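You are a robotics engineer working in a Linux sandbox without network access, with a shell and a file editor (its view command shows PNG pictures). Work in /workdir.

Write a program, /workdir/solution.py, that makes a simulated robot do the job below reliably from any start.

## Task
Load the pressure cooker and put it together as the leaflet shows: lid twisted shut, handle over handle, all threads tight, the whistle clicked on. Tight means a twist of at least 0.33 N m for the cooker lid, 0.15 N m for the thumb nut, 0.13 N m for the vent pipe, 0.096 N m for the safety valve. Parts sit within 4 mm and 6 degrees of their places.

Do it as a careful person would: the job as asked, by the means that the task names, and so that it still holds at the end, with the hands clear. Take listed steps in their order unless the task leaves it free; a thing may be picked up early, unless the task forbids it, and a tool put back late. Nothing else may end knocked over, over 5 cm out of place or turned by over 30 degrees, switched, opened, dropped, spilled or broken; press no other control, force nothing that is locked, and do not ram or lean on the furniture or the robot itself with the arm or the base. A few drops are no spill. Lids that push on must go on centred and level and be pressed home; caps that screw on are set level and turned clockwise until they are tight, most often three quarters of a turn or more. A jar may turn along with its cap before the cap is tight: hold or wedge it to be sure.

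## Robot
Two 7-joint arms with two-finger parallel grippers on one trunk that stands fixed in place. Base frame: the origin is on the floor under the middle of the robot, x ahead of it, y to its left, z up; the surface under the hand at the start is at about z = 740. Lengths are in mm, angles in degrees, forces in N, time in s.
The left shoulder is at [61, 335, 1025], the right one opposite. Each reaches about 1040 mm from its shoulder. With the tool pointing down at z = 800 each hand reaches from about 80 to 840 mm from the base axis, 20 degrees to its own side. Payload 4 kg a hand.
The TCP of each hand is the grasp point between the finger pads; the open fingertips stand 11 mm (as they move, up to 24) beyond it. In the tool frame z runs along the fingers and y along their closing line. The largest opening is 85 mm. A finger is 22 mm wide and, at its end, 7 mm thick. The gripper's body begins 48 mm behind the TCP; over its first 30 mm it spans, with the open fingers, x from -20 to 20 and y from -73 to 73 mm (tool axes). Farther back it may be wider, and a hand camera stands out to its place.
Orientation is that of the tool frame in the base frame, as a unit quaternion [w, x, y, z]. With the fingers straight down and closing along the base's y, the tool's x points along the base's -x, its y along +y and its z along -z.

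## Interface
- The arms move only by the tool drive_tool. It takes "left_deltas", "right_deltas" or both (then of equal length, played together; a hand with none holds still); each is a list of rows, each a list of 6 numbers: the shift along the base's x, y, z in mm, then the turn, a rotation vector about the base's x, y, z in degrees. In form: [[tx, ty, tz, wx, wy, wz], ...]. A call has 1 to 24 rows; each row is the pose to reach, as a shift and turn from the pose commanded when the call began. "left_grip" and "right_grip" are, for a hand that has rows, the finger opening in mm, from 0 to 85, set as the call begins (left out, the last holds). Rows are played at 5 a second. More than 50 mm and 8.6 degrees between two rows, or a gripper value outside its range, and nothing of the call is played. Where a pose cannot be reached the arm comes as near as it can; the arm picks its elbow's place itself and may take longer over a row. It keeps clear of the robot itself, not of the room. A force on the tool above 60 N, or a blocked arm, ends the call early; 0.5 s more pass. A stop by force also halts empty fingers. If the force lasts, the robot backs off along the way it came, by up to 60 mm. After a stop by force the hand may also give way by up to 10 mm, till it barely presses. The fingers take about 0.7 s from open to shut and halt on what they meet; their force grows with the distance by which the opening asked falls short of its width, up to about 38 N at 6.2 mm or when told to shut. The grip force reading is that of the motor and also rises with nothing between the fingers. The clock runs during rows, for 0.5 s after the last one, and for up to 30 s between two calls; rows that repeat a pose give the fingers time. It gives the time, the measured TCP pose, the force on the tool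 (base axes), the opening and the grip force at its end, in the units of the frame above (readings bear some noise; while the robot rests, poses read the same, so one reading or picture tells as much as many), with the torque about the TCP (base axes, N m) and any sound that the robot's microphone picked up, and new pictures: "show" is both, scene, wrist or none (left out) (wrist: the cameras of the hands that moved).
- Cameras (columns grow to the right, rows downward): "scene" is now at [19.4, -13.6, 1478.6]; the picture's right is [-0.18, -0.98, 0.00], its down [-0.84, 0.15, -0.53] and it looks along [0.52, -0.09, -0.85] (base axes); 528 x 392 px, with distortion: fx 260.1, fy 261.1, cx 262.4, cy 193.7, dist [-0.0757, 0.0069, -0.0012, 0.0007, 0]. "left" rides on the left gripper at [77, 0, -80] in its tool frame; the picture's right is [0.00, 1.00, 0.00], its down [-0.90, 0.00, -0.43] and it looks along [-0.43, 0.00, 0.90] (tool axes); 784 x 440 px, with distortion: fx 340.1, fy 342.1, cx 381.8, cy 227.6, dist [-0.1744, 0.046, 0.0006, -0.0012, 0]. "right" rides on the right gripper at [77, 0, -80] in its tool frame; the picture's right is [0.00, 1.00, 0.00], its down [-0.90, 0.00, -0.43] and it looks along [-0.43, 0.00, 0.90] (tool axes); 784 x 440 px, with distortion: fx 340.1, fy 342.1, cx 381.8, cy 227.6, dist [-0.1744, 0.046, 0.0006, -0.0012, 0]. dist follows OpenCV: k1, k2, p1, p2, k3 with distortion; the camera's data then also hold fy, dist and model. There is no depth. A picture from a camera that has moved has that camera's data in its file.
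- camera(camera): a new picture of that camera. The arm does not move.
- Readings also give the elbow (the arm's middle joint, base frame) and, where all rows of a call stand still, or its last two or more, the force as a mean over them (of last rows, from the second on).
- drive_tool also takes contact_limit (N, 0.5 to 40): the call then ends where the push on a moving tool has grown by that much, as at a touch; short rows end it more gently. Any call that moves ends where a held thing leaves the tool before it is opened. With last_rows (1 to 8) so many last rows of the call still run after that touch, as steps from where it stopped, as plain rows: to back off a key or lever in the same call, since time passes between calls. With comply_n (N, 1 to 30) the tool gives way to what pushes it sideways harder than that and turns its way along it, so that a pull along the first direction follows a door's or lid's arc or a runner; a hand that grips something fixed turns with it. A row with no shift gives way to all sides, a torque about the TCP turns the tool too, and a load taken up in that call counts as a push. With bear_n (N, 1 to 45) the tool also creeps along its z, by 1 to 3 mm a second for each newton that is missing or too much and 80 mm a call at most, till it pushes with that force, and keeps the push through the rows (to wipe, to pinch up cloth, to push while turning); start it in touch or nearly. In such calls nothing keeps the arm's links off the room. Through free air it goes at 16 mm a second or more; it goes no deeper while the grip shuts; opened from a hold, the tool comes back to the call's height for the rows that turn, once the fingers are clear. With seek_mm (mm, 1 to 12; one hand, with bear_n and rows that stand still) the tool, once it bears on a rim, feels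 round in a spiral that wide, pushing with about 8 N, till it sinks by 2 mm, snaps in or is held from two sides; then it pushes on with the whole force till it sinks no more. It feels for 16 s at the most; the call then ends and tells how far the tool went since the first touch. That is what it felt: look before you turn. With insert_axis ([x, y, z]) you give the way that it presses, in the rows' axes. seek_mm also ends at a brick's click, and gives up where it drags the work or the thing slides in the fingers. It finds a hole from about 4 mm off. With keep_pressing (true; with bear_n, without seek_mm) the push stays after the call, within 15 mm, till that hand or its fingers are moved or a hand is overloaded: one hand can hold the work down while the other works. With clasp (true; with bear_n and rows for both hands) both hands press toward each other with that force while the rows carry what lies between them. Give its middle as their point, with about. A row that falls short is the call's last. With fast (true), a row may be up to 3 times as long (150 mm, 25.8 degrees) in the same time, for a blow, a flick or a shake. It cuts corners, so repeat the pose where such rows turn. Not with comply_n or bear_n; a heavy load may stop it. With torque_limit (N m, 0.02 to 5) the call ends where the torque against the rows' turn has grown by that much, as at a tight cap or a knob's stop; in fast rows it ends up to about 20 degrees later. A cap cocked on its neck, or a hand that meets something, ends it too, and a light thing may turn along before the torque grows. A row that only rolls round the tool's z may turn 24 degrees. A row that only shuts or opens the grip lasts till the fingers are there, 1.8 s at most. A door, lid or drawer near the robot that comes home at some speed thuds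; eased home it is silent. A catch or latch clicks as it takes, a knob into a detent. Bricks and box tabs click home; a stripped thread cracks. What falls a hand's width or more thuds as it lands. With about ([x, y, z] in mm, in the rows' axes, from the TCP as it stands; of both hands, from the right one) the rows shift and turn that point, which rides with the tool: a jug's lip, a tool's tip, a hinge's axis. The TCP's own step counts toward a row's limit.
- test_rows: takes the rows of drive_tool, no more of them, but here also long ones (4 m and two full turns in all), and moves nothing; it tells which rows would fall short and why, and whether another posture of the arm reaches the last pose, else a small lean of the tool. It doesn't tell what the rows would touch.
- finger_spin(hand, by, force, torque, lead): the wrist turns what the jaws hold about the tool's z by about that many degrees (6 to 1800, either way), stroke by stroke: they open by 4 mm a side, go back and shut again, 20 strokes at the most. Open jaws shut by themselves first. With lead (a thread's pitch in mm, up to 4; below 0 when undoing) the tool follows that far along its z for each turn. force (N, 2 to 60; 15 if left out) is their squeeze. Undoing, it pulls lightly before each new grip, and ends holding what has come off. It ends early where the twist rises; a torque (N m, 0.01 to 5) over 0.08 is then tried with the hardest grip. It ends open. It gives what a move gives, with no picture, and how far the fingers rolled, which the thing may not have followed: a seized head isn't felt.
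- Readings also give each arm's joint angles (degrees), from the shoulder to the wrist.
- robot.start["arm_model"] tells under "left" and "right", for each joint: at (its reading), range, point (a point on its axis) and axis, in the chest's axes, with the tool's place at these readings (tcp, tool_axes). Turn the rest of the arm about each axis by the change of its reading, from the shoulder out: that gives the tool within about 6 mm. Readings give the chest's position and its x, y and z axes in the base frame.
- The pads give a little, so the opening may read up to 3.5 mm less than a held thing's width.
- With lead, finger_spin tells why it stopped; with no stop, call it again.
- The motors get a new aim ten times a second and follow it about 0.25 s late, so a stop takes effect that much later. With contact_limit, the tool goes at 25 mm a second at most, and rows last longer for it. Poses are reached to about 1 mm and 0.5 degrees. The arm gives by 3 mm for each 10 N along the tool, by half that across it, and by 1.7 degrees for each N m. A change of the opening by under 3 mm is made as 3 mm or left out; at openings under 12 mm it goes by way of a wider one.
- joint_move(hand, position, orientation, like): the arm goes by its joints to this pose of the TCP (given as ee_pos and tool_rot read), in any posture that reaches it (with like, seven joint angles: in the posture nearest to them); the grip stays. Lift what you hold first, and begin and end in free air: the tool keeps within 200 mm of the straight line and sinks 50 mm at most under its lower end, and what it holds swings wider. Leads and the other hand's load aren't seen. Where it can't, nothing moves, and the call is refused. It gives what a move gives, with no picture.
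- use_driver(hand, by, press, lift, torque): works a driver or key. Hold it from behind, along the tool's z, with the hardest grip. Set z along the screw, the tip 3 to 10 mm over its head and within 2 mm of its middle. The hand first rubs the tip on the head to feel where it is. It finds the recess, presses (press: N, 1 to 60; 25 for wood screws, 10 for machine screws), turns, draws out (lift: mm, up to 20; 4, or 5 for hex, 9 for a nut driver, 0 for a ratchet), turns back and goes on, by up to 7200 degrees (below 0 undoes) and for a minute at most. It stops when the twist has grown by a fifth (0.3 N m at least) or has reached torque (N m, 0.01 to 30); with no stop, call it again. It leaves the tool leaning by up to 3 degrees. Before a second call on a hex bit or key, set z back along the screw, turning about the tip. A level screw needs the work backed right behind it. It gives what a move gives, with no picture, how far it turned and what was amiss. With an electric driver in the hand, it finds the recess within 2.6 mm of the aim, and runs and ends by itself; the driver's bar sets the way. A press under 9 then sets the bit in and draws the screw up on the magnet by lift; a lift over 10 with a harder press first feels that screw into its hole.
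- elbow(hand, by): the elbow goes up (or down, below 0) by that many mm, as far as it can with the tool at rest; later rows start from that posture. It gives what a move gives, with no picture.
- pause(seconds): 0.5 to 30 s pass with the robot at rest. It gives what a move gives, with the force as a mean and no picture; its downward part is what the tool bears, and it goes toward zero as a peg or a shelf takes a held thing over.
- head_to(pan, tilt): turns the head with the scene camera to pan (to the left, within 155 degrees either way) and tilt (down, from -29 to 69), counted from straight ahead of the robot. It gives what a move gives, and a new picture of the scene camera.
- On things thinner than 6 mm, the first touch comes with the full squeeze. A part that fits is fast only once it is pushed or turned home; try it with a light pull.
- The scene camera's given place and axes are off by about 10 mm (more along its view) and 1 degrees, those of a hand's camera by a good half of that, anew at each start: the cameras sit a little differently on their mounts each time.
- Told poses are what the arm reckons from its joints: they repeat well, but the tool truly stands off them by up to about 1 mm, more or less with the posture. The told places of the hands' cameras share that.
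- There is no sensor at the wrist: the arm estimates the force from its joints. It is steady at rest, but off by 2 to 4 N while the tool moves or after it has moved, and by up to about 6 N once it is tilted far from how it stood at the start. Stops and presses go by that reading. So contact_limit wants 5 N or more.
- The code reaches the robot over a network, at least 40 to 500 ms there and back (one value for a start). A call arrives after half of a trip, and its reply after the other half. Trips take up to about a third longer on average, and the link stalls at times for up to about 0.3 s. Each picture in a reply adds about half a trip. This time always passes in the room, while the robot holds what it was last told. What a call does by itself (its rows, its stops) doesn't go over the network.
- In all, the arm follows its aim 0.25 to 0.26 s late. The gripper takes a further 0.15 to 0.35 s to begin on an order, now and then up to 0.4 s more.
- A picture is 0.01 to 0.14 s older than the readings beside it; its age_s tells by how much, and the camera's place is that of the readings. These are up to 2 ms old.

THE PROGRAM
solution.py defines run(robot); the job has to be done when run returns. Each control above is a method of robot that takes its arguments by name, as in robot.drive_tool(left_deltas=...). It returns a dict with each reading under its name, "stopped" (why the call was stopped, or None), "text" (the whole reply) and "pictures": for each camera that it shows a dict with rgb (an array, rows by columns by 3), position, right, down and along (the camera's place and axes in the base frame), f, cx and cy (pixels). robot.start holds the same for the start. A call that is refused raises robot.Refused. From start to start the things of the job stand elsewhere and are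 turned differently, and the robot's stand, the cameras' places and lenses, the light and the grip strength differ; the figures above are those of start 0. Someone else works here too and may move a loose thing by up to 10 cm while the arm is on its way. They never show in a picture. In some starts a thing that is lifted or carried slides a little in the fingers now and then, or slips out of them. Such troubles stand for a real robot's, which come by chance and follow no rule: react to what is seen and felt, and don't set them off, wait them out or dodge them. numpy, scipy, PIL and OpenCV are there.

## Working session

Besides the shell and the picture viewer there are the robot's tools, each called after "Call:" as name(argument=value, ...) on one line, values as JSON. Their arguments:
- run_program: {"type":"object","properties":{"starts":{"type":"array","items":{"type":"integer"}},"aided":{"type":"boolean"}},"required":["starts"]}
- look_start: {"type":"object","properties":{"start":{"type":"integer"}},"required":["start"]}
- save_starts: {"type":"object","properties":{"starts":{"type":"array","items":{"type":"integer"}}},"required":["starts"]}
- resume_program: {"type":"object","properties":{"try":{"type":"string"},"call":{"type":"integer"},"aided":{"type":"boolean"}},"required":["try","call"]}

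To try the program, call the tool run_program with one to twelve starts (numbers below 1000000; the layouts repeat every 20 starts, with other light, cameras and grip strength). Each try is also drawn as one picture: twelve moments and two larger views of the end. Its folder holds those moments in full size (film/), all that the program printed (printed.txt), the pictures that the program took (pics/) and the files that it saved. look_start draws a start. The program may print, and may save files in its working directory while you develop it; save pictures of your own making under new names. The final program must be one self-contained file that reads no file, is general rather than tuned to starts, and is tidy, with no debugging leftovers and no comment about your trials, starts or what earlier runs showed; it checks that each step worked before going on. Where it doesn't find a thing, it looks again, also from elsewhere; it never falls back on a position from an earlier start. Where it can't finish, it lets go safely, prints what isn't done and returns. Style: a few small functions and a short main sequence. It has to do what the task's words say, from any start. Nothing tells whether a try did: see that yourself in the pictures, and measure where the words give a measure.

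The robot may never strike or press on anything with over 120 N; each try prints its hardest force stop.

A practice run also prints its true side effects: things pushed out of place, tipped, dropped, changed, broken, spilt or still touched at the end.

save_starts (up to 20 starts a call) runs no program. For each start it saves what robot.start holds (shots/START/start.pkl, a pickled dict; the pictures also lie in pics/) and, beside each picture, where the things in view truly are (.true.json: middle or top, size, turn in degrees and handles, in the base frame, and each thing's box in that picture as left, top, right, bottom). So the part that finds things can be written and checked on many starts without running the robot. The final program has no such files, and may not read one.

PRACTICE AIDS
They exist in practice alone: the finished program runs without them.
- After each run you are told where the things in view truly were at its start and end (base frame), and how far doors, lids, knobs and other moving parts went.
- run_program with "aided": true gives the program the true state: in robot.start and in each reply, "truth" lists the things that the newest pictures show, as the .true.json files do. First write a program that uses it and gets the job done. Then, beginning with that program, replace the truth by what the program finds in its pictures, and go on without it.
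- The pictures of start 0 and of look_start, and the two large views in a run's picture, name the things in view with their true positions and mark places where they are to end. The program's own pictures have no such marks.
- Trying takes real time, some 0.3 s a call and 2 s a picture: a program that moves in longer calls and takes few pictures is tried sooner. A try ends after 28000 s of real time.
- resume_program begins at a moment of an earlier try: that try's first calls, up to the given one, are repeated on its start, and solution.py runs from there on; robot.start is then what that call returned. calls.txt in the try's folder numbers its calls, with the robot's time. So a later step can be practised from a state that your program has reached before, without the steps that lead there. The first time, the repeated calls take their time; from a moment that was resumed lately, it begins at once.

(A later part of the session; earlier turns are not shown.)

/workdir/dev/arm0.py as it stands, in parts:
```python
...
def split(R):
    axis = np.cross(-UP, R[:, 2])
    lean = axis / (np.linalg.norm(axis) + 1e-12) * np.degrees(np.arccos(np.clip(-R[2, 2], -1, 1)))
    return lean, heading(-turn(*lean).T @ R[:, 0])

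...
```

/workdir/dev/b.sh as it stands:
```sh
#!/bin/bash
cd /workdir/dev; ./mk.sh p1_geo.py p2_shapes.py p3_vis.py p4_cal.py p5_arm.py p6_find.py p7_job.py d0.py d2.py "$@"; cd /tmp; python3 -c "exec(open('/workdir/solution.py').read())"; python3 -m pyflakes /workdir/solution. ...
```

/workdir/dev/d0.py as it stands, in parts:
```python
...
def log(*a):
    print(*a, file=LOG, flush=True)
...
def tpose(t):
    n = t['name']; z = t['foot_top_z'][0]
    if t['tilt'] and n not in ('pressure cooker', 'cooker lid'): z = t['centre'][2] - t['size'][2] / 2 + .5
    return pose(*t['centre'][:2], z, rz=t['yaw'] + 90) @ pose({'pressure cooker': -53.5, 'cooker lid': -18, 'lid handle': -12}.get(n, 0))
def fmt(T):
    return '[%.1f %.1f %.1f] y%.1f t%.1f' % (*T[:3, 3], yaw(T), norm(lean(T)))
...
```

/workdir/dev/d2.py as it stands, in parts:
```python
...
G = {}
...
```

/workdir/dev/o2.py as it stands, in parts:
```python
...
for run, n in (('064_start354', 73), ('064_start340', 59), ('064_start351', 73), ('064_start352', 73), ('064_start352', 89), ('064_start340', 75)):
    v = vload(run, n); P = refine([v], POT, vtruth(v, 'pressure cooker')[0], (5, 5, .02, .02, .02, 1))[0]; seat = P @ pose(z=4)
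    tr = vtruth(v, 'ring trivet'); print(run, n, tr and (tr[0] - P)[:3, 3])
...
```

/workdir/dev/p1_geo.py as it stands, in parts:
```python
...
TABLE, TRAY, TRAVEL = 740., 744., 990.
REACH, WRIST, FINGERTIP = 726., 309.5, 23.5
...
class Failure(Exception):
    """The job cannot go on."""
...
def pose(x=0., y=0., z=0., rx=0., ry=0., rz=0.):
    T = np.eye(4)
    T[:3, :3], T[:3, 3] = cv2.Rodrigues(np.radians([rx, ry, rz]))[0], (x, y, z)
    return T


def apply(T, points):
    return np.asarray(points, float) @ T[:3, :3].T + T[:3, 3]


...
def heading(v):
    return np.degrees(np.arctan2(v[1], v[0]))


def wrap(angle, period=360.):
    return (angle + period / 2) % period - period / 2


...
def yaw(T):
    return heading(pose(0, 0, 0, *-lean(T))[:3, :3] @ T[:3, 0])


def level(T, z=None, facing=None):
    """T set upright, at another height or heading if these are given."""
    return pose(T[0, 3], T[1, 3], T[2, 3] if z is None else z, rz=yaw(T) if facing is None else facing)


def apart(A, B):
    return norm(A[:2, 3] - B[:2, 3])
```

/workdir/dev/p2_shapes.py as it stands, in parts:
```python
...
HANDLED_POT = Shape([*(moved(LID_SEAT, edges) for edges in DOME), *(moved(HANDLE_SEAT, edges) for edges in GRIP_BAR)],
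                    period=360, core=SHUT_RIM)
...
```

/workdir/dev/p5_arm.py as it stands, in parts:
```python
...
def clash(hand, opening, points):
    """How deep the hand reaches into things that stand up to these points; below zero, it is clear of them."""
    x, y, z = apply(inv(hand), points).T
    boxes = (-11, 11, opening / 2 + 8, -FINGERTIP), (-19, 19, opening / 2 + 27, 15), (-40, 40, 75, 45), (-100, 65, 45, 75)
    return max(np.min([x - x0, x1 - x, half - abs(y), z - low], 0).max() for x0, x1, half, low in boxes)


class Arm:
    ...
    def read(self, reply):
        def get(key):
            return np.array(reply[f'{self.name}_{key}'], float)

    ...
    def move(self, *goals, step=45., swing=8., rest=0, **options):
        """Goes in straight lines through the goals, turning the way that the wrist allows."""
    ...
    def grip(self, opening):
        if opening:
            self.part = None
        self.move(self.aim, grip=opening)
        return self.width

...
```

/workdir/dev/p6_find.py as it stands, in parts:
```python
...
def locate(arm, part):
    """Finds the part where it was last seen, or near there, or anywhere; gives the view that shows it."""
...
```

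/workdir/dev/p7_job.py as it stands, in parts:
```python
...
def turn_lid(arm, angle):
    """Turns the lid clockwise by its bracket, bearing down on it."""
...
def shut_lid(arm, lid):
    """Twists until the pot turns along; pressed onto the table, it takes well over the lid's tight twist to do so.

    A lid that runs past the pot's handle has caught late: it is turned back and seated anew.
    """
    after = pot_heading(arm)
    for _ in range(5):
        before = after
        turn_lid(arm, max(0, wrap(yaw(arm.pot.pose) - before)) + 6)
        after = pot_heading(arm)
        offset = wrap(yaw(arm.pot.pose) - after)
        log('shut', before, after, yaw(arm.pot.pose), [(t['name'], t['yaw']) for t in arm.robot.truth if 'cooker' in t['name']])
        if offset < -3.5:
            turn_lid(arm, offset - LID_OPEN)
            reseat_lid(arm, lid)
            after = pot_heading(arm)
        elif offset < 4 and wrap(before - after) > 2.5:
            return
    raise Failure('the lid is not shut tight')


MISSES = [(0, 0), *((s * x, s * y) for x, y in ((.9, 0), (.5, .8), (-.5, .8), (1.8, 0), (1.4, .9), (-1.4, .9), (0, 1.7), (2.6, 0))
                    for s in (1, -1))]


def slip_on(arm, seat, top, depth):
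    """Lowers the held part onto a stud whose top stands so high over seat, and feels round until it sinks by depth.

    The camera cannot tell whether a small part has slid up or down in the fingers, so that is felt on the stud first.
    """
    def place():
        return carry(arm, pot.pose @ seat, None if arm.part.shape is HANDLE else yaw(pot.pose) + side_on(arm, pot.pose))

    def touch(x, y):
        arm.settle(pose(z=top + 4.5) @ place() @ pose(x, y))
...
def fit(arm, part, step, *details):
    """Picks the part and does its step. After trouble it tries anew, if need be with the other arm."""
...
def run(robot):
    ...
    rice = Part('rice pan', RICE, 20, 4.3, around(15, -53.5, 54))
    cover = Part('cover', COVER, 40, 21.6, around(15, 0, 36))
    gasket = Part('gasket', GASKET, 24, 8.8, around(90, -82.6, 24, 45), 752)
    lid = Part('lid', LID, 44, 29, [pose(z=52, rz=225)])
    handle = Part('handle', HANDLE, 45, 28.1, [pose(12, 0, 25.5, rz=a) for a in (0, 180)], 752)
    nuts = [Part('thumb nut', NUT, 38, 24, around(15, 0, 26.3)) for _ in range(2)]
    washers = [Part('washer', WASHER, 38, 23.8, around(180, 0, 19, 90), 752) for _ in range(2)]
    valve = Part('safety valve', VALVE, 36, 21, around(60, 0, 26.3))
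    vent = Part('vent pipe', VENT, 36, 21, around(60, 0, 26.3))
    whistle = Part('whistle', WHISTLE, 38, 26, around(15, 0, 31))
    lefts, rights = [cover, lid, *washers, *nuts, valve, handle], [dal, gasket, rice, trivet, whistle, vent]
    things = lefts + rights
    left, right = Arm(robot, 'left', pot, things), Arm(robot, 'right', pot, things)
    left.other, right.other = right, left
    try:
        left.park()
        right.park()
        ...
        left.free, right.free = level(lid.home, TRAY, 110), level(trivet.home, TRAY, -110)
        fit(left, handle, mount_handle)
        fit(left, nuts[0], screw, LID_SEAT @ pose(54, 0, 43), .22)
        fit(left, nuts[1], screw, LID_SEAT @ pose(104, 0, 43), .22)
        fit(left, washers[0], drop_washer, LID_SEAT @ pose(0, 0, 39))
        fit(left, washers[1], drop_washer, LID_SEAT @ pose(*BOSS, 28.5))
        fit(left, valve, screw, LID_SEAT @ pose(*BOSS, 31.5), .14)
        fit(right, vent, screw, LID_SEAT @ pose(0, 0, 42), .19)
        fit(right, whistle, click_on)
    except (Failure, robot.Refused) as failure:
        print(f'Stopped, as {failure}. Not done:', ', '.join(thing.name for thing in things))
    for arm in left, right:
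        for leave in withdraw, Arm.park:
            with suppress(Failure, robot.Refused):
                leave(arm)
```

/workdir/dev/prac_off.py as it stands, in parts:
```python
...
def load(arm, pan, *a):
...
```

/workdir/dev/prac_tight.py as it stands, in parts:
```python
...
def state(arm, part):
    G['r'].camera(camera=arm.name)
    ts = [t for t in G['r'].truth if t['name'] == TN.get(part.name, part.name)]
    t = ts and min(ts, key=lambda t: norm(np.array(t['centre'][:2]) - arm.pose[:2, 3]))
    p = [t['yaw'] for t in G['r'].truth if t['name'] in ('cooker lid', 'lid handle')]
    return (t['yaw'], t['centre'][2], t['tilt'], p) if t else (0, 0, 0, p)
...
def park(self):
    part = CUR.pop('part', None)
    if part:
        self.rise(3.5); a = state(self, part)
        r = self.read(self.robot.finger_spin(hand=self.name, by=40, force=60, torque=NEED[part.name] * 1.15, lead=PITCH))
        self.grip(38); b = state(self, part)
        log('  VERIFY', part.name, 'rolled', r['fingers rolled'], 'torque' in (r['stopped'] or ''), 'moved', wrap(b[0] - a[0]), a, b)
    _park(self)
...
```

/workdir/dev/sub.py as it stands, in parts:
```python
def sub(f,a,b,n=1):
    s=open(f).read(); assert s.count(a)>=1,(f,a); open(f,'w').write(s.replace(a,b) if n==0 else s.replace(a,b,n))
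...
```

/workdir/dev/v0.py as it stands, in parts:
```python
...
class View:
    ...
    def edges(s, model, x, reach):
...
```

```bash
cd /workdir; cat runs/073_start361/dev.txt | sed 's/pressure cooker/pot/; s/cooker lid/lid/; s/vent pipe/vent/' | cut -c1-260
```

```text
start [('pot', -97.0, [575.0, -11.0, 805.0], 0), ('lid', -96.0, [540.0, -7.0, 883.0], 0), ('vent', -6.0, [522.0, -5.0, 915.0], 0)] None
shut [('pot', -97.0, [575.0, -11.0, 805.0], 0), ('lid', -96.0, [540.0, -7.0, 883.0], 0), ('vent', -6.0, [522.0, -5.0, 915.0], 0)] ([-0.04, -0.3, 0.08], [-0.8, 0.7, 2.5], 20.1, None, [])
hold 10 s [('pot', -97.0, [575.0, -11.0, 805.0], 0), ('lid', -96.0, [540.0, -7.0, 883.0], 0), ('vent', -6.0, [522.0, -5.0, 915.0], 0)] ([0.03, -0.24, 0.04], [-1.0, 0.9, 2.8], 20.1, None, [])
open [('pot', -97.0, [575.0, -11.0, 805.0], 0), ('lid', -96.0, [540.0, -7.0, 883.0], 0), ('vent', -6.0, [522.0, -5.0, 915.0], 0)] ([-0.02, -0.28, 0.07], [-1.1, 0.7, 2.5], 38.1, None, [])
shut [('pot', -97.0, [575.0, -11.0, 805.0], 0), ('lid', -96.0, [540.0, -7.0, 883.0], 0), ('vent', -6.0, [522.0, -5.0, 915.0], 0)] ([-0.03, -0.27, 0.04], [-0.9, 0.5, 2.4], 20.1, None, [])
hold 10 s [('pot', -97.0, [575.0, -11.0, 805.0], 0), ('lid', -96.0, [540.0, -7.0, 883.0], 0), ('vent', -6.0, [522.0, -5.0, 915.0], 0)] ([0.04, -0.23, 0.02], [-1.1, 0.5, 2.6], 20.1, None, [])
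open [('pot', -97.0, [575.0, -11.0, 805.0], 0), ('lid', -96.0, [540.0, -7.0, 883.0], 0), ('vent', -6.0, [522.0, -5.0, 915.0], 0)] ([-0.02, -0.28, 0.06], [-1.2, 0.7, 2.2], 38.1, None, [])
spin [('pot', -97.0, [575.0, -11.0, 805.0], 0), ('lid', -95.0, [540.0, -6.0, 884.0], 0), ('vent', -7.0, [522.0, -5.0, 915.0], 0)] ([0.03, -0.41, 0.06], [-1.9, 1.1, 3.6], 30.7, 1.0, [])
spin [('pot', -97.0, [575.0, -11.0, 805.0], 0), ('lid', -94.0, [540.0, -6.0, 884.0], 0), ('vent', -9.0, [522.0, -5.0, 915.0], 0)] ([-0.28, 0.06, -0.03], [0.0, 2.5, 3.7], 30.7, 1.0, [])
spin [('pot', -97.0, [575.0, -11.0, 805.0], 0), ('lid', -95.0, [540.0, -6.0, 884.0], 0), ('vent', -10.0, [522.0, -5.0, 915.0], 0)] ([-0.28, -0.05, -0.08], [0.0, 1.6, 2.4], 30.7, 1.0, [])
spin [('pot', -98.0, [575.0, -12.0, 805.0], 0), ('lid', -96.0, [540.0, -6.0, 884.0], 0), ('vent', -12.0, [522.0, -4.0, 915.0], 0)] ([-0.12, -0.19, 0.12], [-0.6, 0.9, 2.2], 30.7, 1.0, [])
pause [('pot', -98.0, [575.0, -12.0, 805.0], 0), ('lid', -96.0, [540.0, -6.0, 884.0], 0), ('vent', -12.0, [522.0, -4.0, 915.0], 0)] ([-0.13, -0.18, 0.14], [-0.5, 1.0, 2.0], 30.7, None, [])
shut [('pot', -98.0, [575.0, -12.0, 805.0], 0), ('lid', -96.0, [540.0, -6.0, 884.0], 0), ('vent', -12.0, [522.0, -4.0, 915.0], 0)] ([-0.05, -0.13, 0.08], [-0.5, 0.8, 2.2], 20.1, None, [])
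turn 0 [('pot', -98.0, [575.0, -12.0, 805.0], 0), ('lid', -96.0, [540.0, -6.0, 884.0], 0), ('vent', -12.0, [522.0, -4.0, 915.0], 0)] ([-0.14, -0.22, 0.3], [-0.7, 0.8, 2.4], 20.1, None, [])
turn 1 [('pot', -98.0, [575.0, -12.0, 805.0], 0), ('lid', -96.0, [540.0, -6.0, 883.0], 0), ('vent', -13.0, [522.0, -4.0, 915.0], 0)] ([-0.16, -0.1, 0.35], [-0.5, 0.5, 2.1], 20.1, None, [])
turn 2 [('pot', -98.0, [575.0, -12.0, 805.0], 0), ('lid', -97.0, [540.0, -7.0, 883.0], 0), ('vent', -14.0, [522.0, -4.0, 915.0], 0)] ([-0.17, 0.03, 0.27], [-0.6, 0.3, 2.5], 20.1, None, [])
turn 3 [('pot', -98.0, [575.0, -12.0, 805.0], 0), ('lid', -97.0, [540.0, -7.0, 883.0], 0), ('vent', -14.0, [522.0, -4.0, 915.0], 0)] ([-0.1, 0.02, 0.36], [-0.5, 0.2, 2.9], 20.1, None, [])
turn 4 [('pot', -98.0, [575.0, -12.0, 805.0], 0), ('lid', -97.0, [540.0, -7.0, 883.0], 0), ('vent', -15.0, [522.0, -4.0, 915.0], 0)] ([-0.09, -0.05, 0.43], [0.1, 0.2, 2.7], 20.1, None, [])
turn 5 [('pot', -99.0, [575.0, -12.0, 805.0], 0), ('lid', -98.0, [540.0, -7.0, 883.0], 0), ('vent', -15.0, [522.0, -4.0, 915.0], 0)] ([-0.06, -0.04, 0.34], [0.1, 0.8, 2.7], 20.1, None, [])
turn 6 [('pot', -99.0, [575.0, -12.0, 805.0], 0), ('lid', -98.0, [540.0, -7.0, 883.0], 0), ('vent', -16.0, [522.0, -4.0, 915.0], 0)] ([-0.1, -0.02, 0.39], [0.2, 0.7, 2.6], 20.1, None, [])
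turn 7 [('pot', -99.0, [575.0, -13.0, 805.0], 0), ('lid', -99.0, [540.0, -7.0, 883.0], 0), ('vent', -17.0, [522.0, -4.0, 915.0], 0)] ([0.12, -0.08, 0.41], [0.5, 0.4, 2.4], 20.5, None, [])
turn 8 [('pot', -100.0, [575.0, -13.0, 805.0], 0), ('lid', -99.0, [540.0, -7.0, 883.0], 0), ('vent', -18.0, [522.0, -4.0, 915.0], 0)] ([0.04, -0.11, 0.43], [0.1, 0.7, 2.5], 20.5, None, [])
turn 9 [('pot', -101.0, [575.0, -14.0, 805.0], 0), ('lid', -100.0, [540.0, -7.0, 883.0], 0), ('vent', -19.0, [523.0, -4.0, 915.0], 0)] ([-0.04, -0.05, 0.39], [0.4, 1.1, 2.7], 20.5, None, [])
turn 10 [('pot', -101.0, [575.0, -14.0, 805.0], 0), ('lid', -100.0, [540.0, -7.0, 883.0], 0), ('vent', -20.0, [523.0, -4.0, 915.0], 0)] ([-0.06, -0.18, 0.41], [0.0, 3.1, 2.8], 20.5, None, [])
turn 11 [('pot', -102.0, [576.0, -15.0, 805.0], 0), ('lid', -101.0, [540.0, -8.0, 883.0], 0), ('vent', -21.0, [523.0, -4.0, 915.0], 0)] ([-0.19, -0.18, 0.23], [2.0, 2.9, 3.2], 20.5, None, [])
turn 12 [('pot', -103.0, [575.0, -16.0, 805.0], 0), ('lid', -102.0, [540.0, -8.0, 883.0], 0), ('vent', -22.0, [523.0, -4.0, 915.0], 0)] ([-0.09, -0.32, 0.32], [1.6, 1.8, 4.0], 20.5, None, [])
turn 13 [('pot', -103.0, [575.0, -17.0, 805.0], 0), ('lid', -102.0, [540.0, -8.0, 883.0], 0), ('vent', -23.0, [523.0, -4.0, 915.0], 0)] ([-0.07, -0.27, 0.4], [-0.2, 1.0, 4.2], 20.5, None, [])
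turn 14 [('pot', -104.0, [575.0, -17.0, 805.0], 0), ('lid', -103.0, [540.0, -9.0, 883.0], 0), ('vent', -24.0, [523.0, -5.0, 915.0], 0)] ([-0.11, -0.23, 0.5], [1.4, 1.0, 3.9], 20.5, None, [])
turn 15 [('pot', -104.0, [575.0, -18.0, 805.0], 0), ('lid', -104.0, [540.0, -8.0, 883.0], 0), ('vent', -25.0, [523.0, -4.0, 915.0], 0)] ([-0.1, -0.21, 0.55], [-0.3, 0.2, 4.0], 20.5, None, [])
open [('pot', -104.0, [575.0, -18.0, 805.0], 0), ('lid', -104.0, [540.0, -8.0, 883.0], 0), ('vent', -25.0, [523.0, -4.0, 915.0], 0)] ([-0.1, -0.12, 0.08], [-0.6, 0.3, 3.5], 38.1, None, [])
```

```bash
cd /workdir/dev; cat prac.py | head -70; cat prac_off.py | head -40; cat sub.py; python3 - <<'P'
import glob,pickle,numpy as np
seen={}
for d in sorted(glob.glob('/workdir/runs/0[4-7]*_start*')):
    n=int(d.split('start')[1])%20
    if n in seen: continue
    tr=pot=None
    for f in sorted(glob.glob(d+'/v*.pkl')):
        t={t['name']:t for t in pickle.load(open(f,'rb'))['truth']}
        if 'ring trivet' in t and tr is None: tr=t['ring trivet']['centre']; 
        if 'gasket' in t and t['gasket']['centre'][2]>860: pot=t['gasket']['centre']; break
    if tr and pot: seen[n]=(tr[:2],pot[:2])
for n in sorted(seen):
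    a,b=map(np.array,seen[n]); print(n,a,b,'dist %.0f bearing %.0f'%(np.linalg.norm(b-a),np.degrees(np.arctan2(*(b-a)[::-1]))))
P
```

```text
PRAC={274.9: ({'left': [[0.9999873689330049, -0.0006165952571592674, 0.004988164465525531, -1.9108617703081243], [0.0005793257566328632, 0.9999719344552296, 0.007469583892948311, 4.066083638508952], [-0.004992630179973746, -0.007466599771980536, 0.9999596609522462, 5.829634849390179], [0.0, 0.0, 0.0, 1.0]], 'right': [[0.9999520197401487, -0.008898549856365234, -0.004095610827571001, 0.9325975125204278], [0.008877340794077537, 0.9999472416511532, -0.005167855907045234, -1.8778190938286827], [0.004141381173345596, 0.00513124981889966, 0.9999782593823093, -2.1815557426164514], [0.0, 0.0, 0.0, 1.0]]}, {'pressure cooker': {'name': 'pressure cooker', 'centre': [583.0, 6.0, 805.0], 'yaw': -105.0, 'tilt': 0, 'foot_top_z': [740.0, 870.0], 'size': [175.0, 282.0, 130.0]}, '0ring trivet': {'name': 'ring trivet', 'centre': [437.0, -223.0, 752.0], 'yaw': -91.0, 'tilt': 0, 'foot_top_z': [744.0, 761.0], 'size': [111.0, 111.0, 17.0]}, 'cooker lid': {'name': 'cooker lid', 'centre': [588.0, 352.0, 770.0], 'yaw': 180.0, 'tilt': 0, 'foot_top_z': [744.0, 797.0], 'size': [184.0, 220.0, 53.0]}, '0cooker lid': {'name': 'cooker lid', 'centre': [588.0, 352.0, 770.0], 'yaw': 180.0, 'tilt': 0, 'foot_top_z': [744.0, 797.0], 'size': [184.0, 220.0, 53.0]}, 'cooker pans tray': {'name': 'cooker pans tray', 'centre': [531.0, -305.0, 746.0], 'yaw': -91.0, 'tilt': 0, 'foot_top_z': [740.0, 752.0], 'size': [300.0, 320.0, 12.0]}, 'cooker leaflet': {'name': 'cooker leaflet', 'centre': [911.0, -44.0, 873.0], 'yaw': -78.0, 'tilt': 0, 'foot_top_z': [740.0, 1005.0], 'size': [420.0, 193.0, 265.0]}, 'cooker lid tray': {'name': 'cooker lid tray', 'centre': [528.0, 320.0, 746.0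], 'yaw': -90.0, 'tilt': 0, 'foot_top_z': [740.0, 752.0], 'size': [300.0, 320.0, 12.0]}}), 396.7: ({'left': [[0.999938515918488, 0.011034273097034423, -0.0010996362815432076, -1.154357724597072], [-0.011022480208450359, 0.9998871425304444, 0.01020818947497426, -0.32869435902862226], [0.001212152129868184, -0.01019544111467069, 0.9999472904446971, 2.2164464155276242], [0.0, 0.0, 0.0, 1.0]], 'right': [[0.9999972867967484, 0.0023279173383408645, -8.485285813127042e-05, 5.957371026943526], [-0.0023282293184120773, 0.9999897487892982, -0.003883511884521318, -1.0513962811735054], [7.581149363713189e-05, 0.0038836989046762975, 0.9999924555392582, -2.30468162974193], [0.0, 0.0, 0.0, 1.0]]}, {'pressure cooker': {'name': 'pressure cooker', 'centre': [576.0, -7.0, 805.0], 'yaw': -90.0, 'tilt': 0, 'foot_top_z': [740.0, 870.0], 'size': [175.0, 282.0, 130.0]}, '0ring trivet': {'name': 'ring trivet', 'centre': [488.0, -202.0, 752.0], 'yaw': -91.0, 'tilt': 0, 'foot_top_z': [744.0, 761.0], 'size': [111.0, 111.0, 17.0]}, 'cooker lid': {'name': 'cooker lid', 'centre': [647.0, 341.0, 770.0], 'yaw': 177.0, 'tilt': 0, 'foot_top_z': [744.0, 797.0], 'size': [184.0, 220.0, 53.0]}, '0cooker lid': {'name': 'cooker lid', 'centre': [647.0, 341.0, 770.0], 'yaw': 177.0, 'tilt': 0, 'foot_top_z': [744.0, 797.0], 'size': [184.0, 220.0, 53.0]}, 'cooker pans tray': {'name': 'cooker pans tray', 'centre': [583.0, -283.0, 746.0], 'yaw': -91.0, 'tilt': 0, 'foot_top_z': [740.0, 752.0], 'size': [300.0, 320.0, 12.0]}, 'cooker lid tray': {'name': 'cooker lid tray', 'centre': [586.0, 311.0, 746.0], 'yaw': -93.0, 'tilt': 0, 'foot_top_z': [740.0, 752.0], 'size': [300.0, 320.0, 12.0]}})}
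def setup(robot, things):
    MOUNTS, TR = PRAC[min(PRAC, key=lambda c: abs(c - robot.start['clock']))]
    G['r'] = robot = Spy(robot)
    pot = Part('pot', HANDLED_POT, 30, 12, [], TABLE); pot.pose = level(tpose(TR['cooker lid']), TABLE)
    left, right = Arm(robot, 'left', pot, things), Arm(robot, 'right', pot, things)
    left.other, right.other = right, left
    for arm, tray, free in ((left, 'cooker lid tray', '0cooker lid'), (right, 'cooker pans tray', '0ring trivet')):
        arm.mount = np.array(MOUNTS[arm.name]); arm.tray = level(tpose(TR[tray]), TABLE)
        arm.free = level(tpose(TR[free]), TRAY, 110 * arm.side)
    return robot, pot, left, right
def run(robot):
    things = []
    robot, pot, left, right = setup(robot, things)
    TR = PRAC[min(PRAC, key=lambda c: abs(c - robot.start['clock']))][1]
    pot.shape, pot.pose = SEALED_POT, level(tpose(TR['pressure cooker']), TABLE)
    first = robot.start['clock'] < 300
    lid = Part('lid', LID, 44, 29, [pose(z=52, rz=225)])
    handle = Part('handle', HANDLE, 45, 28.1, [pose(12, 0, 25.5, rz=a) for a in (0, 180)], 752)
    nuts = [Part('thumb nut', NUT, 38, 24, around(15, 0, 26.3)) for _ in range(2)]
    washers = [Part('washer', WASHER, 38, 23.8, around(180, 0, 19, 90), 752) for _ in range(2)]
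    valve = Part('safety valve', VALVE, 36, 21, around(60, 0, 26.3))
    at = ([(587, 211, 752, 0), (456, 386, 744, 0), (456, 438, 744, 0), (403, 390, 752, 0), (403, 442, 752, 0), (455, 323, 744, 28)] if first else
          [(640, 201, 752, -3), (517, 381, 744, 0), (519, 433, 744, 0), (464, 386, 752, 0), (466, 438, 752, 0), (476, 331, 744, 0)])
    for p, a in zip((handle, *nuts, *washers, valve), at): p.pose = pose(*a[:3], rz=a[3])
    lid.pose = lid.home = level(tpose(TR['0cooker lid']), TRAY)
    things += [lid, *washers, *nuts, valve, handle]
    left.held = pose(z=-52, rz=135)
    if apart(left.pose, pot.pose) < 90: lid.pose = level(left.pose @ left.held, TABLE + 117)
    real = globals()['find_pot']
    def once(arm, part):
        globals()['find_pot'] = real
        raise Trouble('slipped')
    globals()['find_pot'] = once
    try:
        fit(left, lid, set_lid)
        shut_lid(left, lid)
        fit(left, handle, mount_handle)
        if first:
            fit(left, washers[1], drop_washer, LID_SEAT @ pose(*BOSS, 28.5))
            fit(left, valve, screw, LID_SEAT @ pose(*BOSS, 31.5), .14)
    except Failure as e:
        print(e)
    withdraw(left); left.park()

_fit2, _load, _check = fit, load, check_load
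RNG = {}
def load(arm, pan, *a):
    rng = RNG.setdefault('r', np.random.default_rng(int(np.asarray(arm.robot.start['pictures']['scene']['rgb']).sum())))
    if pan.name in RNG: return _load(arm, pan, *a)
    RNG[pan.name] = 1
    ang, d = rng.uniform(0, 2 * np.pi), rng.uniform(5, 10)
    if pan.shape is TRIVET:
        facing = arm.easy_yaw(arm.pot.pose); d = rng.uniform(3, 16)
        log('inject drop', d, np.degrees(ang))
        arm.travel(carry(arm, pose(d * np.cos(ang), d * np.sin(ang)) @ level(arm.pot.pose, 875), facing))
        arm.grip(20); arm.part = pan; arm.grip(0)
    log('inject', d, np.degrees(ang))
    RNG['stack'] = arm.pot.stack
    arm.pot.stack = pose(d * np.cos(ang), d * np.sin(ang)) @ arm.pot.stack
    try: _load(arm, pan, *a)
    finally:
        if 'stack' in RNG: arm.pot.stack = RNG.pop('stack')
def check_load(arm, pan):
    if 'stack' in RNG: arm.pot.stack = RNG.pop('stack')
    _check(arm, pan)
for _n in ('draw_over', 'take_out'):
    def _w(arm, pan, f=globals()[_n], n=_n):
        log('  %s #%d' % (n, G['r'].n), (pan.pose - arm.pot.pose)[:3, 3], vs(pan)); f(arm, pan); log('  done', arm.width, arm.held is not None and fmt(arm.held))
    globals()[_n] = _w
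def fit(arm, part, *a):
    if part.name == 'gasket': raise Failure('practice ends here')
    _fit2(arm, part, *a)
def sub(f,a,b,n=1):
    s=open(f).read(); assert s.count(a)>=1,(f,a); open(f,'w').write(s.replace(a,b) if n==0 else s.replace(a,b,n))
def between(f,a,b,new):
    s=open(f).read(); i=s.index(a); j=s.index(b,i) if b else len(s); open(f,'w').write(s[:i]+new+s[j:])
0 [ 353. -303.] [ 422. -169.] dist 151 bearing 63
1 [ 488. -202.] [532. -85.] dist 125 bearing 69
2 [ 348. -214.] [453. -72.] dist 177 bearing 54
3 [ 500. -310.] [ 521. -103.] dist 208 bearing 84
4 [ 386. -177.] [477.  19.] dist 216 bearing 65
5 [ 337. -226.] [453. -71.] dist 194 bearing 53
6 [ 402. -131.] [480.   6.] dist 158 bearing 60
7 [ 435. -312.] [ 494. -134.] dist 188 bearing 72
8 [ 437. -223.] [548. -58.] dist 199 bearing 56
9 [ 496. -103.] [557.  33.] dist 149 bearing 66
10 [ 502. -107.] [573.  37.] dist 161 bearing 64
11 [ 448. -358.] [ 482. -149.] dist 212 bearing 81
12 [ 539. -205.] [575. -51.] dist 158 bearing 77
13 [ 437. -204.] [491. -56.] dist 158 bearing 70
14 [ 539. -119.] [582.  27.] dist 152 bearing 74
15 [ 437. -222.] [555. -52.] dist 207 bearing 55
16 [ 452. -214.] [518. -61.] dist 167 bearing 67
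17 [ 386. -216.] [474. -75.] dist 166 bearing 58
18 [ 431. -227.] [487. -96.] dist 142 bearing 67
19 [ 350. -265.] [ 449. -106.] dist 187 bearing 58
```

```bash
cd /workdir/dev; cat > /tmp/fr.py <<'P'
import glob,pickle,numpy as np,os
os.chdir('/tmp')
src=''.join(open('/workdir/dev/'+f).read() for f in 'p1_geo.py p2_shapes.py p3_vis.py p4_cal.py p5_arm.py p6_find.py p7_job.py d0.py'.split()); exec(src)
seen={}
for d in sorted(glob.glob('/workdir/runs/0[4-7]*_start*')):
    n=int(d.split('start')[1])%20
    if n in seen: continue
    first={}; pot=None
    for f in sorted(glob.glob(d+'/v*.pkl')):
        t={t['name']:t for t in pickle.load(open(f,'rb'))['truth']}
        for k in t: first.setdefault(k,t[k])
        if 'pan cover' in t and t['pan cover']['centre'][2]==845 and 'pressure cooker' in t: pot=tpose(t['pressure cooker']); break
    if pot is not None: seen[n]=(first,pot)
pickle.dump(seen,open('/tmp/layouts.pkl','wb'))
for n in sorted(seen):
    first,pot=seen[n]
    pot=level(pot,TABLE); pts=apply(pot,HANDLED_POT.edges[:,:3])
    out=[]
    for name,side,sh in (('ring trivet',-1,0),('ring trivet',-1,60),('cooker lid',1,0)):
        home=tpose(first[name]); free=level(pose(0,side*sh)@home,TRAY,110*side)
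        low=free@pose(-1.5,ry=66)@pose(-11,0,FINGERTIP); c=[]
        for waist in (4.7,13,25.5):
            pivot=free@pose(z=waist); turned=pivot@pose(ry=-88)@inv(pivot)@low
            c.append(max(clash(pose(z=z)@turned,38,pts) for z in (16-waist-12,16-waist,30,60)))
        wr=norm(apply(low,[0,0,WRIST])-[61,335*side,1025])
        out.append('d %.0f clash %.0f wrist %.0f'%(apart(free,pot),max(c),wr))
    tray=tpose(first['cooker pans tray'])
    print(n,' | '.join(out),[ (k[:4],(np.array(first[k]['centre'][:2])-first['ring trivet']['centre'][:2]).tolist()) for k in ('rice pan','whistle weight','vent pipe','cooker pans tray')])
P
python3 /tmp/fr.py
```

```text
0 d 221 clash 33 wrist 341 | d 279 clash -19 wrist 387 | d 391 clash -99 wrist 432 [('rice', [2.0, -158.0]), ('whis', [131.0, -189.0]), ('vent', [206.0, -191.0]), ('cook', [94.0, -83.0])]
1 d 198 clash 43 wrist 382 | d 257 clash 4 wrist 409 | d 388 clash -112 wrist 588 [('rice', [4.0, -158.0]), ('whis', [134.0, -187.0]), ('vent', [209.0, -188.0]), ('cook', [95.0, -81.0])]
2 d 234 clash 21 wrist 279 | d 291 clash -31 wrist 317 | d 399 clash -101 wrist 503 [('rice', [-5.0, -158.0]), ('whis', [123.0, -194.0]), ('vent', [198.0, -199.0]), ('cook', [90.0, -86.0])]
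3 d 287 clash -20 wrist 444 | d 347 clash -68 wrist 481 | d 332 clash -80 wrist 547 [('rice', [2.0, -158.0]), ('whis', [131.0, -189.0]), ('vent', [206.0, -191.0]), ('cook', [94.0, -83.0])]
4 d 276 clash -16 wrist 288 | d 335 clash -68 wrist 318 | d 345 clash -78 wrist 548 [('rice', [4.0, -159.0]), ('whis', [133.0, -187.0]), ('vent', [208.0, -189.0]), ('cook', [95.0, -82.0])]
5 d 248 clash 8 wrist 279 | d 305 clash -44 wrist 320 | d 350 clash -73 wrist 471 [('rice', [4.0, -158.0]), ('whis', [133.0, -187.0]), ('vent', [208.0, -188.0]), ('cook', [95.0, -81.0])]
6 d 218 clash 36 wrist 285 | d 276 clash -15 wrist 307 | d 404 clash -112 wrist 591 [('rice', [3.0, -158.0]), ('whis', [132.0, -187.0]), ('vent', [207.0, -189.0]), ('cook', [94.0, -81.0])]
7 d 261 clash -1 wrist 398 | d 320 clash -53 wrist 439 | d 326 clash -76 wrist 500 [('rice', [13.0, -158.0]), ('whis', [144.0, -179.0]), ('vent', [219.0, -176.0]), ('cook', [99.0, -76.0])]
8 d 261 clash -4 wrist 349 | d 317 clash -56 wrist 381 | d 355 clash -70 wrist 546 [('rice', [3.0, -158.0]), ('whis', [132.0, -188.0]), ('vent', [207.0, -190.0]), ('cook', [94.0, -82.0])]
9 d 214 clash 38 wrist 363 | d 273 clash -10 wrist 375 | d 376 clash -101 wrist 654 [('rice', [8.0, -158.0]), ('whis', [139.0, -183.0]), ('vent', [214.0, -182.0]), ('cook', [97.0, -79.0])]
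10 d 226 clash 30 wrist 369 | d 284 clash -22 wrist 382 | d 371 clash -96 wrist 661 [('rice', [-8.0, -158.0]), ('whis', [119.0, -197.0]), ('vent', [193.0, -204.0]), ('cook', [88.0, -89.0])]
11 d 289 clash -22 wrist 438 | d 349 clash -73 wrist 481 | d 394 clash -116 wrist 522 [('rice', [13.0, -158.0]), ('whis', [144.0, -179.0]), ('vent', [219.0, -176.0]), ('cook', [100.0, -76.0])]
12 d 234 clash 20 wrist 427 | d 294 clash -25 wrist 452 | d 393 clash -99 wrist 656 [('rice', [9.0, -158.0]), ('whis', [140.0, -183.0]), ('vent', [215.0, -181.0]), ('cook', [98.0, -78.0])]
13 d 227 clash 27 wrist 340 | d 286 clash -20 wrist 370 | d 430 clash -131 wrist 586 [('rice', [16.0, -157.0]), ('whis', [148.0, -175.0]), ('vent', [222.0, -170.0]), ('cook', [101.0, -73.0])]
14 d 224 clash 27 wrist 405 | d 284 clash -17 wrist 419 | d 374 clash -108 wrist 680 [('rice', [3.0, -158.0]), ('whis', [133.0, -187.0]), ('vent', [208.0, -189.0]), ('cook', [94.0, -82.0])]
15 d 268 clash -11 wrist 348 | d 324 clash -63 wrist 381 | d 350 clash -67 wrist 552 [('rice', [21.0, -157.0]), ('whis', [153.0, -172.0]), ('vent', [228.0, -165.0]), ('cook', [103.0, -71.0])]
16 d 237 clash 20 wrist 357 | d 296 clash -32 wrist 387 | d 389 clash -100 wrist 573 [('rice', [6.0, -158.0]), ('whis', [136.0, -185.0]), ('vent', [211.0, -185.0]), ('cook', [96.0, -80.0])]
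17 d 229 clash 26 wrist 307 | d 286 clash -26 wrist 342 | d 369 clash -85 wrist 508 [('rice', [4.0, -158.0]), ('whis', [134.0, -187.0]), ('vent', [209.0, -188.0]), ('cook', [95.0, -81.0])]
18 d 211 clash 40 wrist 346 | d 270 clash -8 wrist 380 | d 431 clash -135 wrist 571 [('rice', [4.0, -158.0]), ('whis', [133.0, -188.0]), ('vent', [208.0, -189.0]), ('cook', [95.0, -82.0])]
19 d 250 clash 6 wrist 312 | d 307 clash -46 wrist 355 | d 403 clash -102 wrist 471 [('rice', [29.0, -155.0]), ('whis', [162.0, -163.0]), ('vent', [236.0, -152.0]), ('cook', [107.0, -65.0])]
```

```bash
cd /workdir/dev; mkdir -p bak072; cp p?_*.py bak072/; cat > z18.py <<'P'
from sub import *
f='p7_job.py'
sub(f,'''    A lid that runs past the pot's handle has caught late: it is turned back and seated anew.
''','''    A lid that runs past the pot's handle has caught late: it is turned back and seated anew. Gives the shut lid's heading.
''')
sub(f,'''        elif offset < 4 and wrap(before - after) > 2.5:
            return
    raise Failure('the lid is not shut tight')
''','''        elif offset < 4 and wrap(before - after) > 2.5:
            return yaw(arm.pot.pose)
    raise Failure('the lid is not shut tight')


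def retighten(arm, shut):
    """The work on the lid can ease it, so it is twisted on past its heading when shut, which takes the pot along."""
    arm.other.park()
    locate(arm, arm.pot)
    shut += min(0, wrap(yaw(arm.pot.pose) - shut))
    for _ in range(3):
        turn_lid(arm, wrap(yaw(arm.pot.pose) - shut) + 8)
        locate(arm, arm.pot)
        log('retighten', shut, yaw(arm.pot.pose), [(t['name'], t['yaw']) for t in arm.robot.truth if 'cooker' in t['name']])
        if wrap(shut - yaw(arm.pot.pose)) > 4:
            return
    raise Failure('the lid is not shut tight')
''')
sub(f,'''        shut_lid(left, lid)
        left.free, right.free = level(lid.home, TRAY, 110), level(trivet.home, TRAY, -110)
''','''        shut = shut_lid(left, lid)
        left.free, right.free = level(lid.home, TRAY, 110), pose(-90) @ level(right.tray, TRAY, -110)
''')
sub(f,'''        fit(right, whistle, click_on)
''','''        fit(right, whistle, click_on)
        retighten(left, shut)
''')
sub(f,'''', '.join(thing.name for thing in things))''','''*(thing.name + ',' for thing in things), 'last twist of the lid')''')
P
PYTHONPATH=. python3 z18.py; tail -12 p7_job.py
cat > prac_fall.py <<'P'

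_fetch2 = fetch
def fetch(arm, part):
    _fetch2(arm, part)
    seed = int(np.asarray(arm.robot.start['pictures']['scene']['rgb']).sum())
    if part.name == ('whistle', 'vent pipe')[seed % 2] and not G.get('dropped'):
        G['dropped'] = True
        log('  inject drop', part.name)
        arm.move(pose(-30, 40, 0) @ arm.aim @ pose(ry=(-35, 35)[seed // 2 % 2]))
        arm.grip(38); arm.part = part; arm.move(level(arm.aim)); arm.grip(0)
_move = Arm.drive
def drive(self, path, grip=None, **o):
    r = _move(self, path, grip, **o)
    if norm(self.force) > 18 and 'bear_n' not in o: log('  FORCE #%d' % G['r'].n, self.force, fmt(self.pose))
    return r
Arm.drive = drive
P
./b.sh prac_fall.py; grep -n "class Failure" -A12 p1_geo.py
```

```text
        fit(left, washers[0], drop_washer, LID_SEAT @ pose(0, 0, 39))
        fit(left, washers[1], drop_washer, LID_SEAT @ pose(*BOSS, 28.5))
        fit(left, valve, screw, LID_SEAT @ pose(*BOSS, 31.5), .14)
        fit(right, vent, screw, LID_SEAT @ pose(0, 0, 42), .19)
        fit(right, whistle, click_on)
        retighten(left, shut)
    except (Failure, robot.Refused) as failure:
        print(f'Stopped, as {failure}. Not done:', *(thing.name + ',' for thing in things), 'last twist of the lid')
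    for arm in left, right:
        for leave in withdraw, Arm.park:
            with suppress(Failure, robot.Refused):
                leave(arm)
21:class Failure(Exception):
22-    """The job cannot go on."""
23-
24-
25-class Trouble(Failure):
26-    """A step went wrong, but may be tried again."""
27-
28-
29-class Elsewhere(Trouble):
30-    """A part is out of this arm's sight or reach."""
31-
32-
33-# ---------------------------------------------------------------- geometry
```

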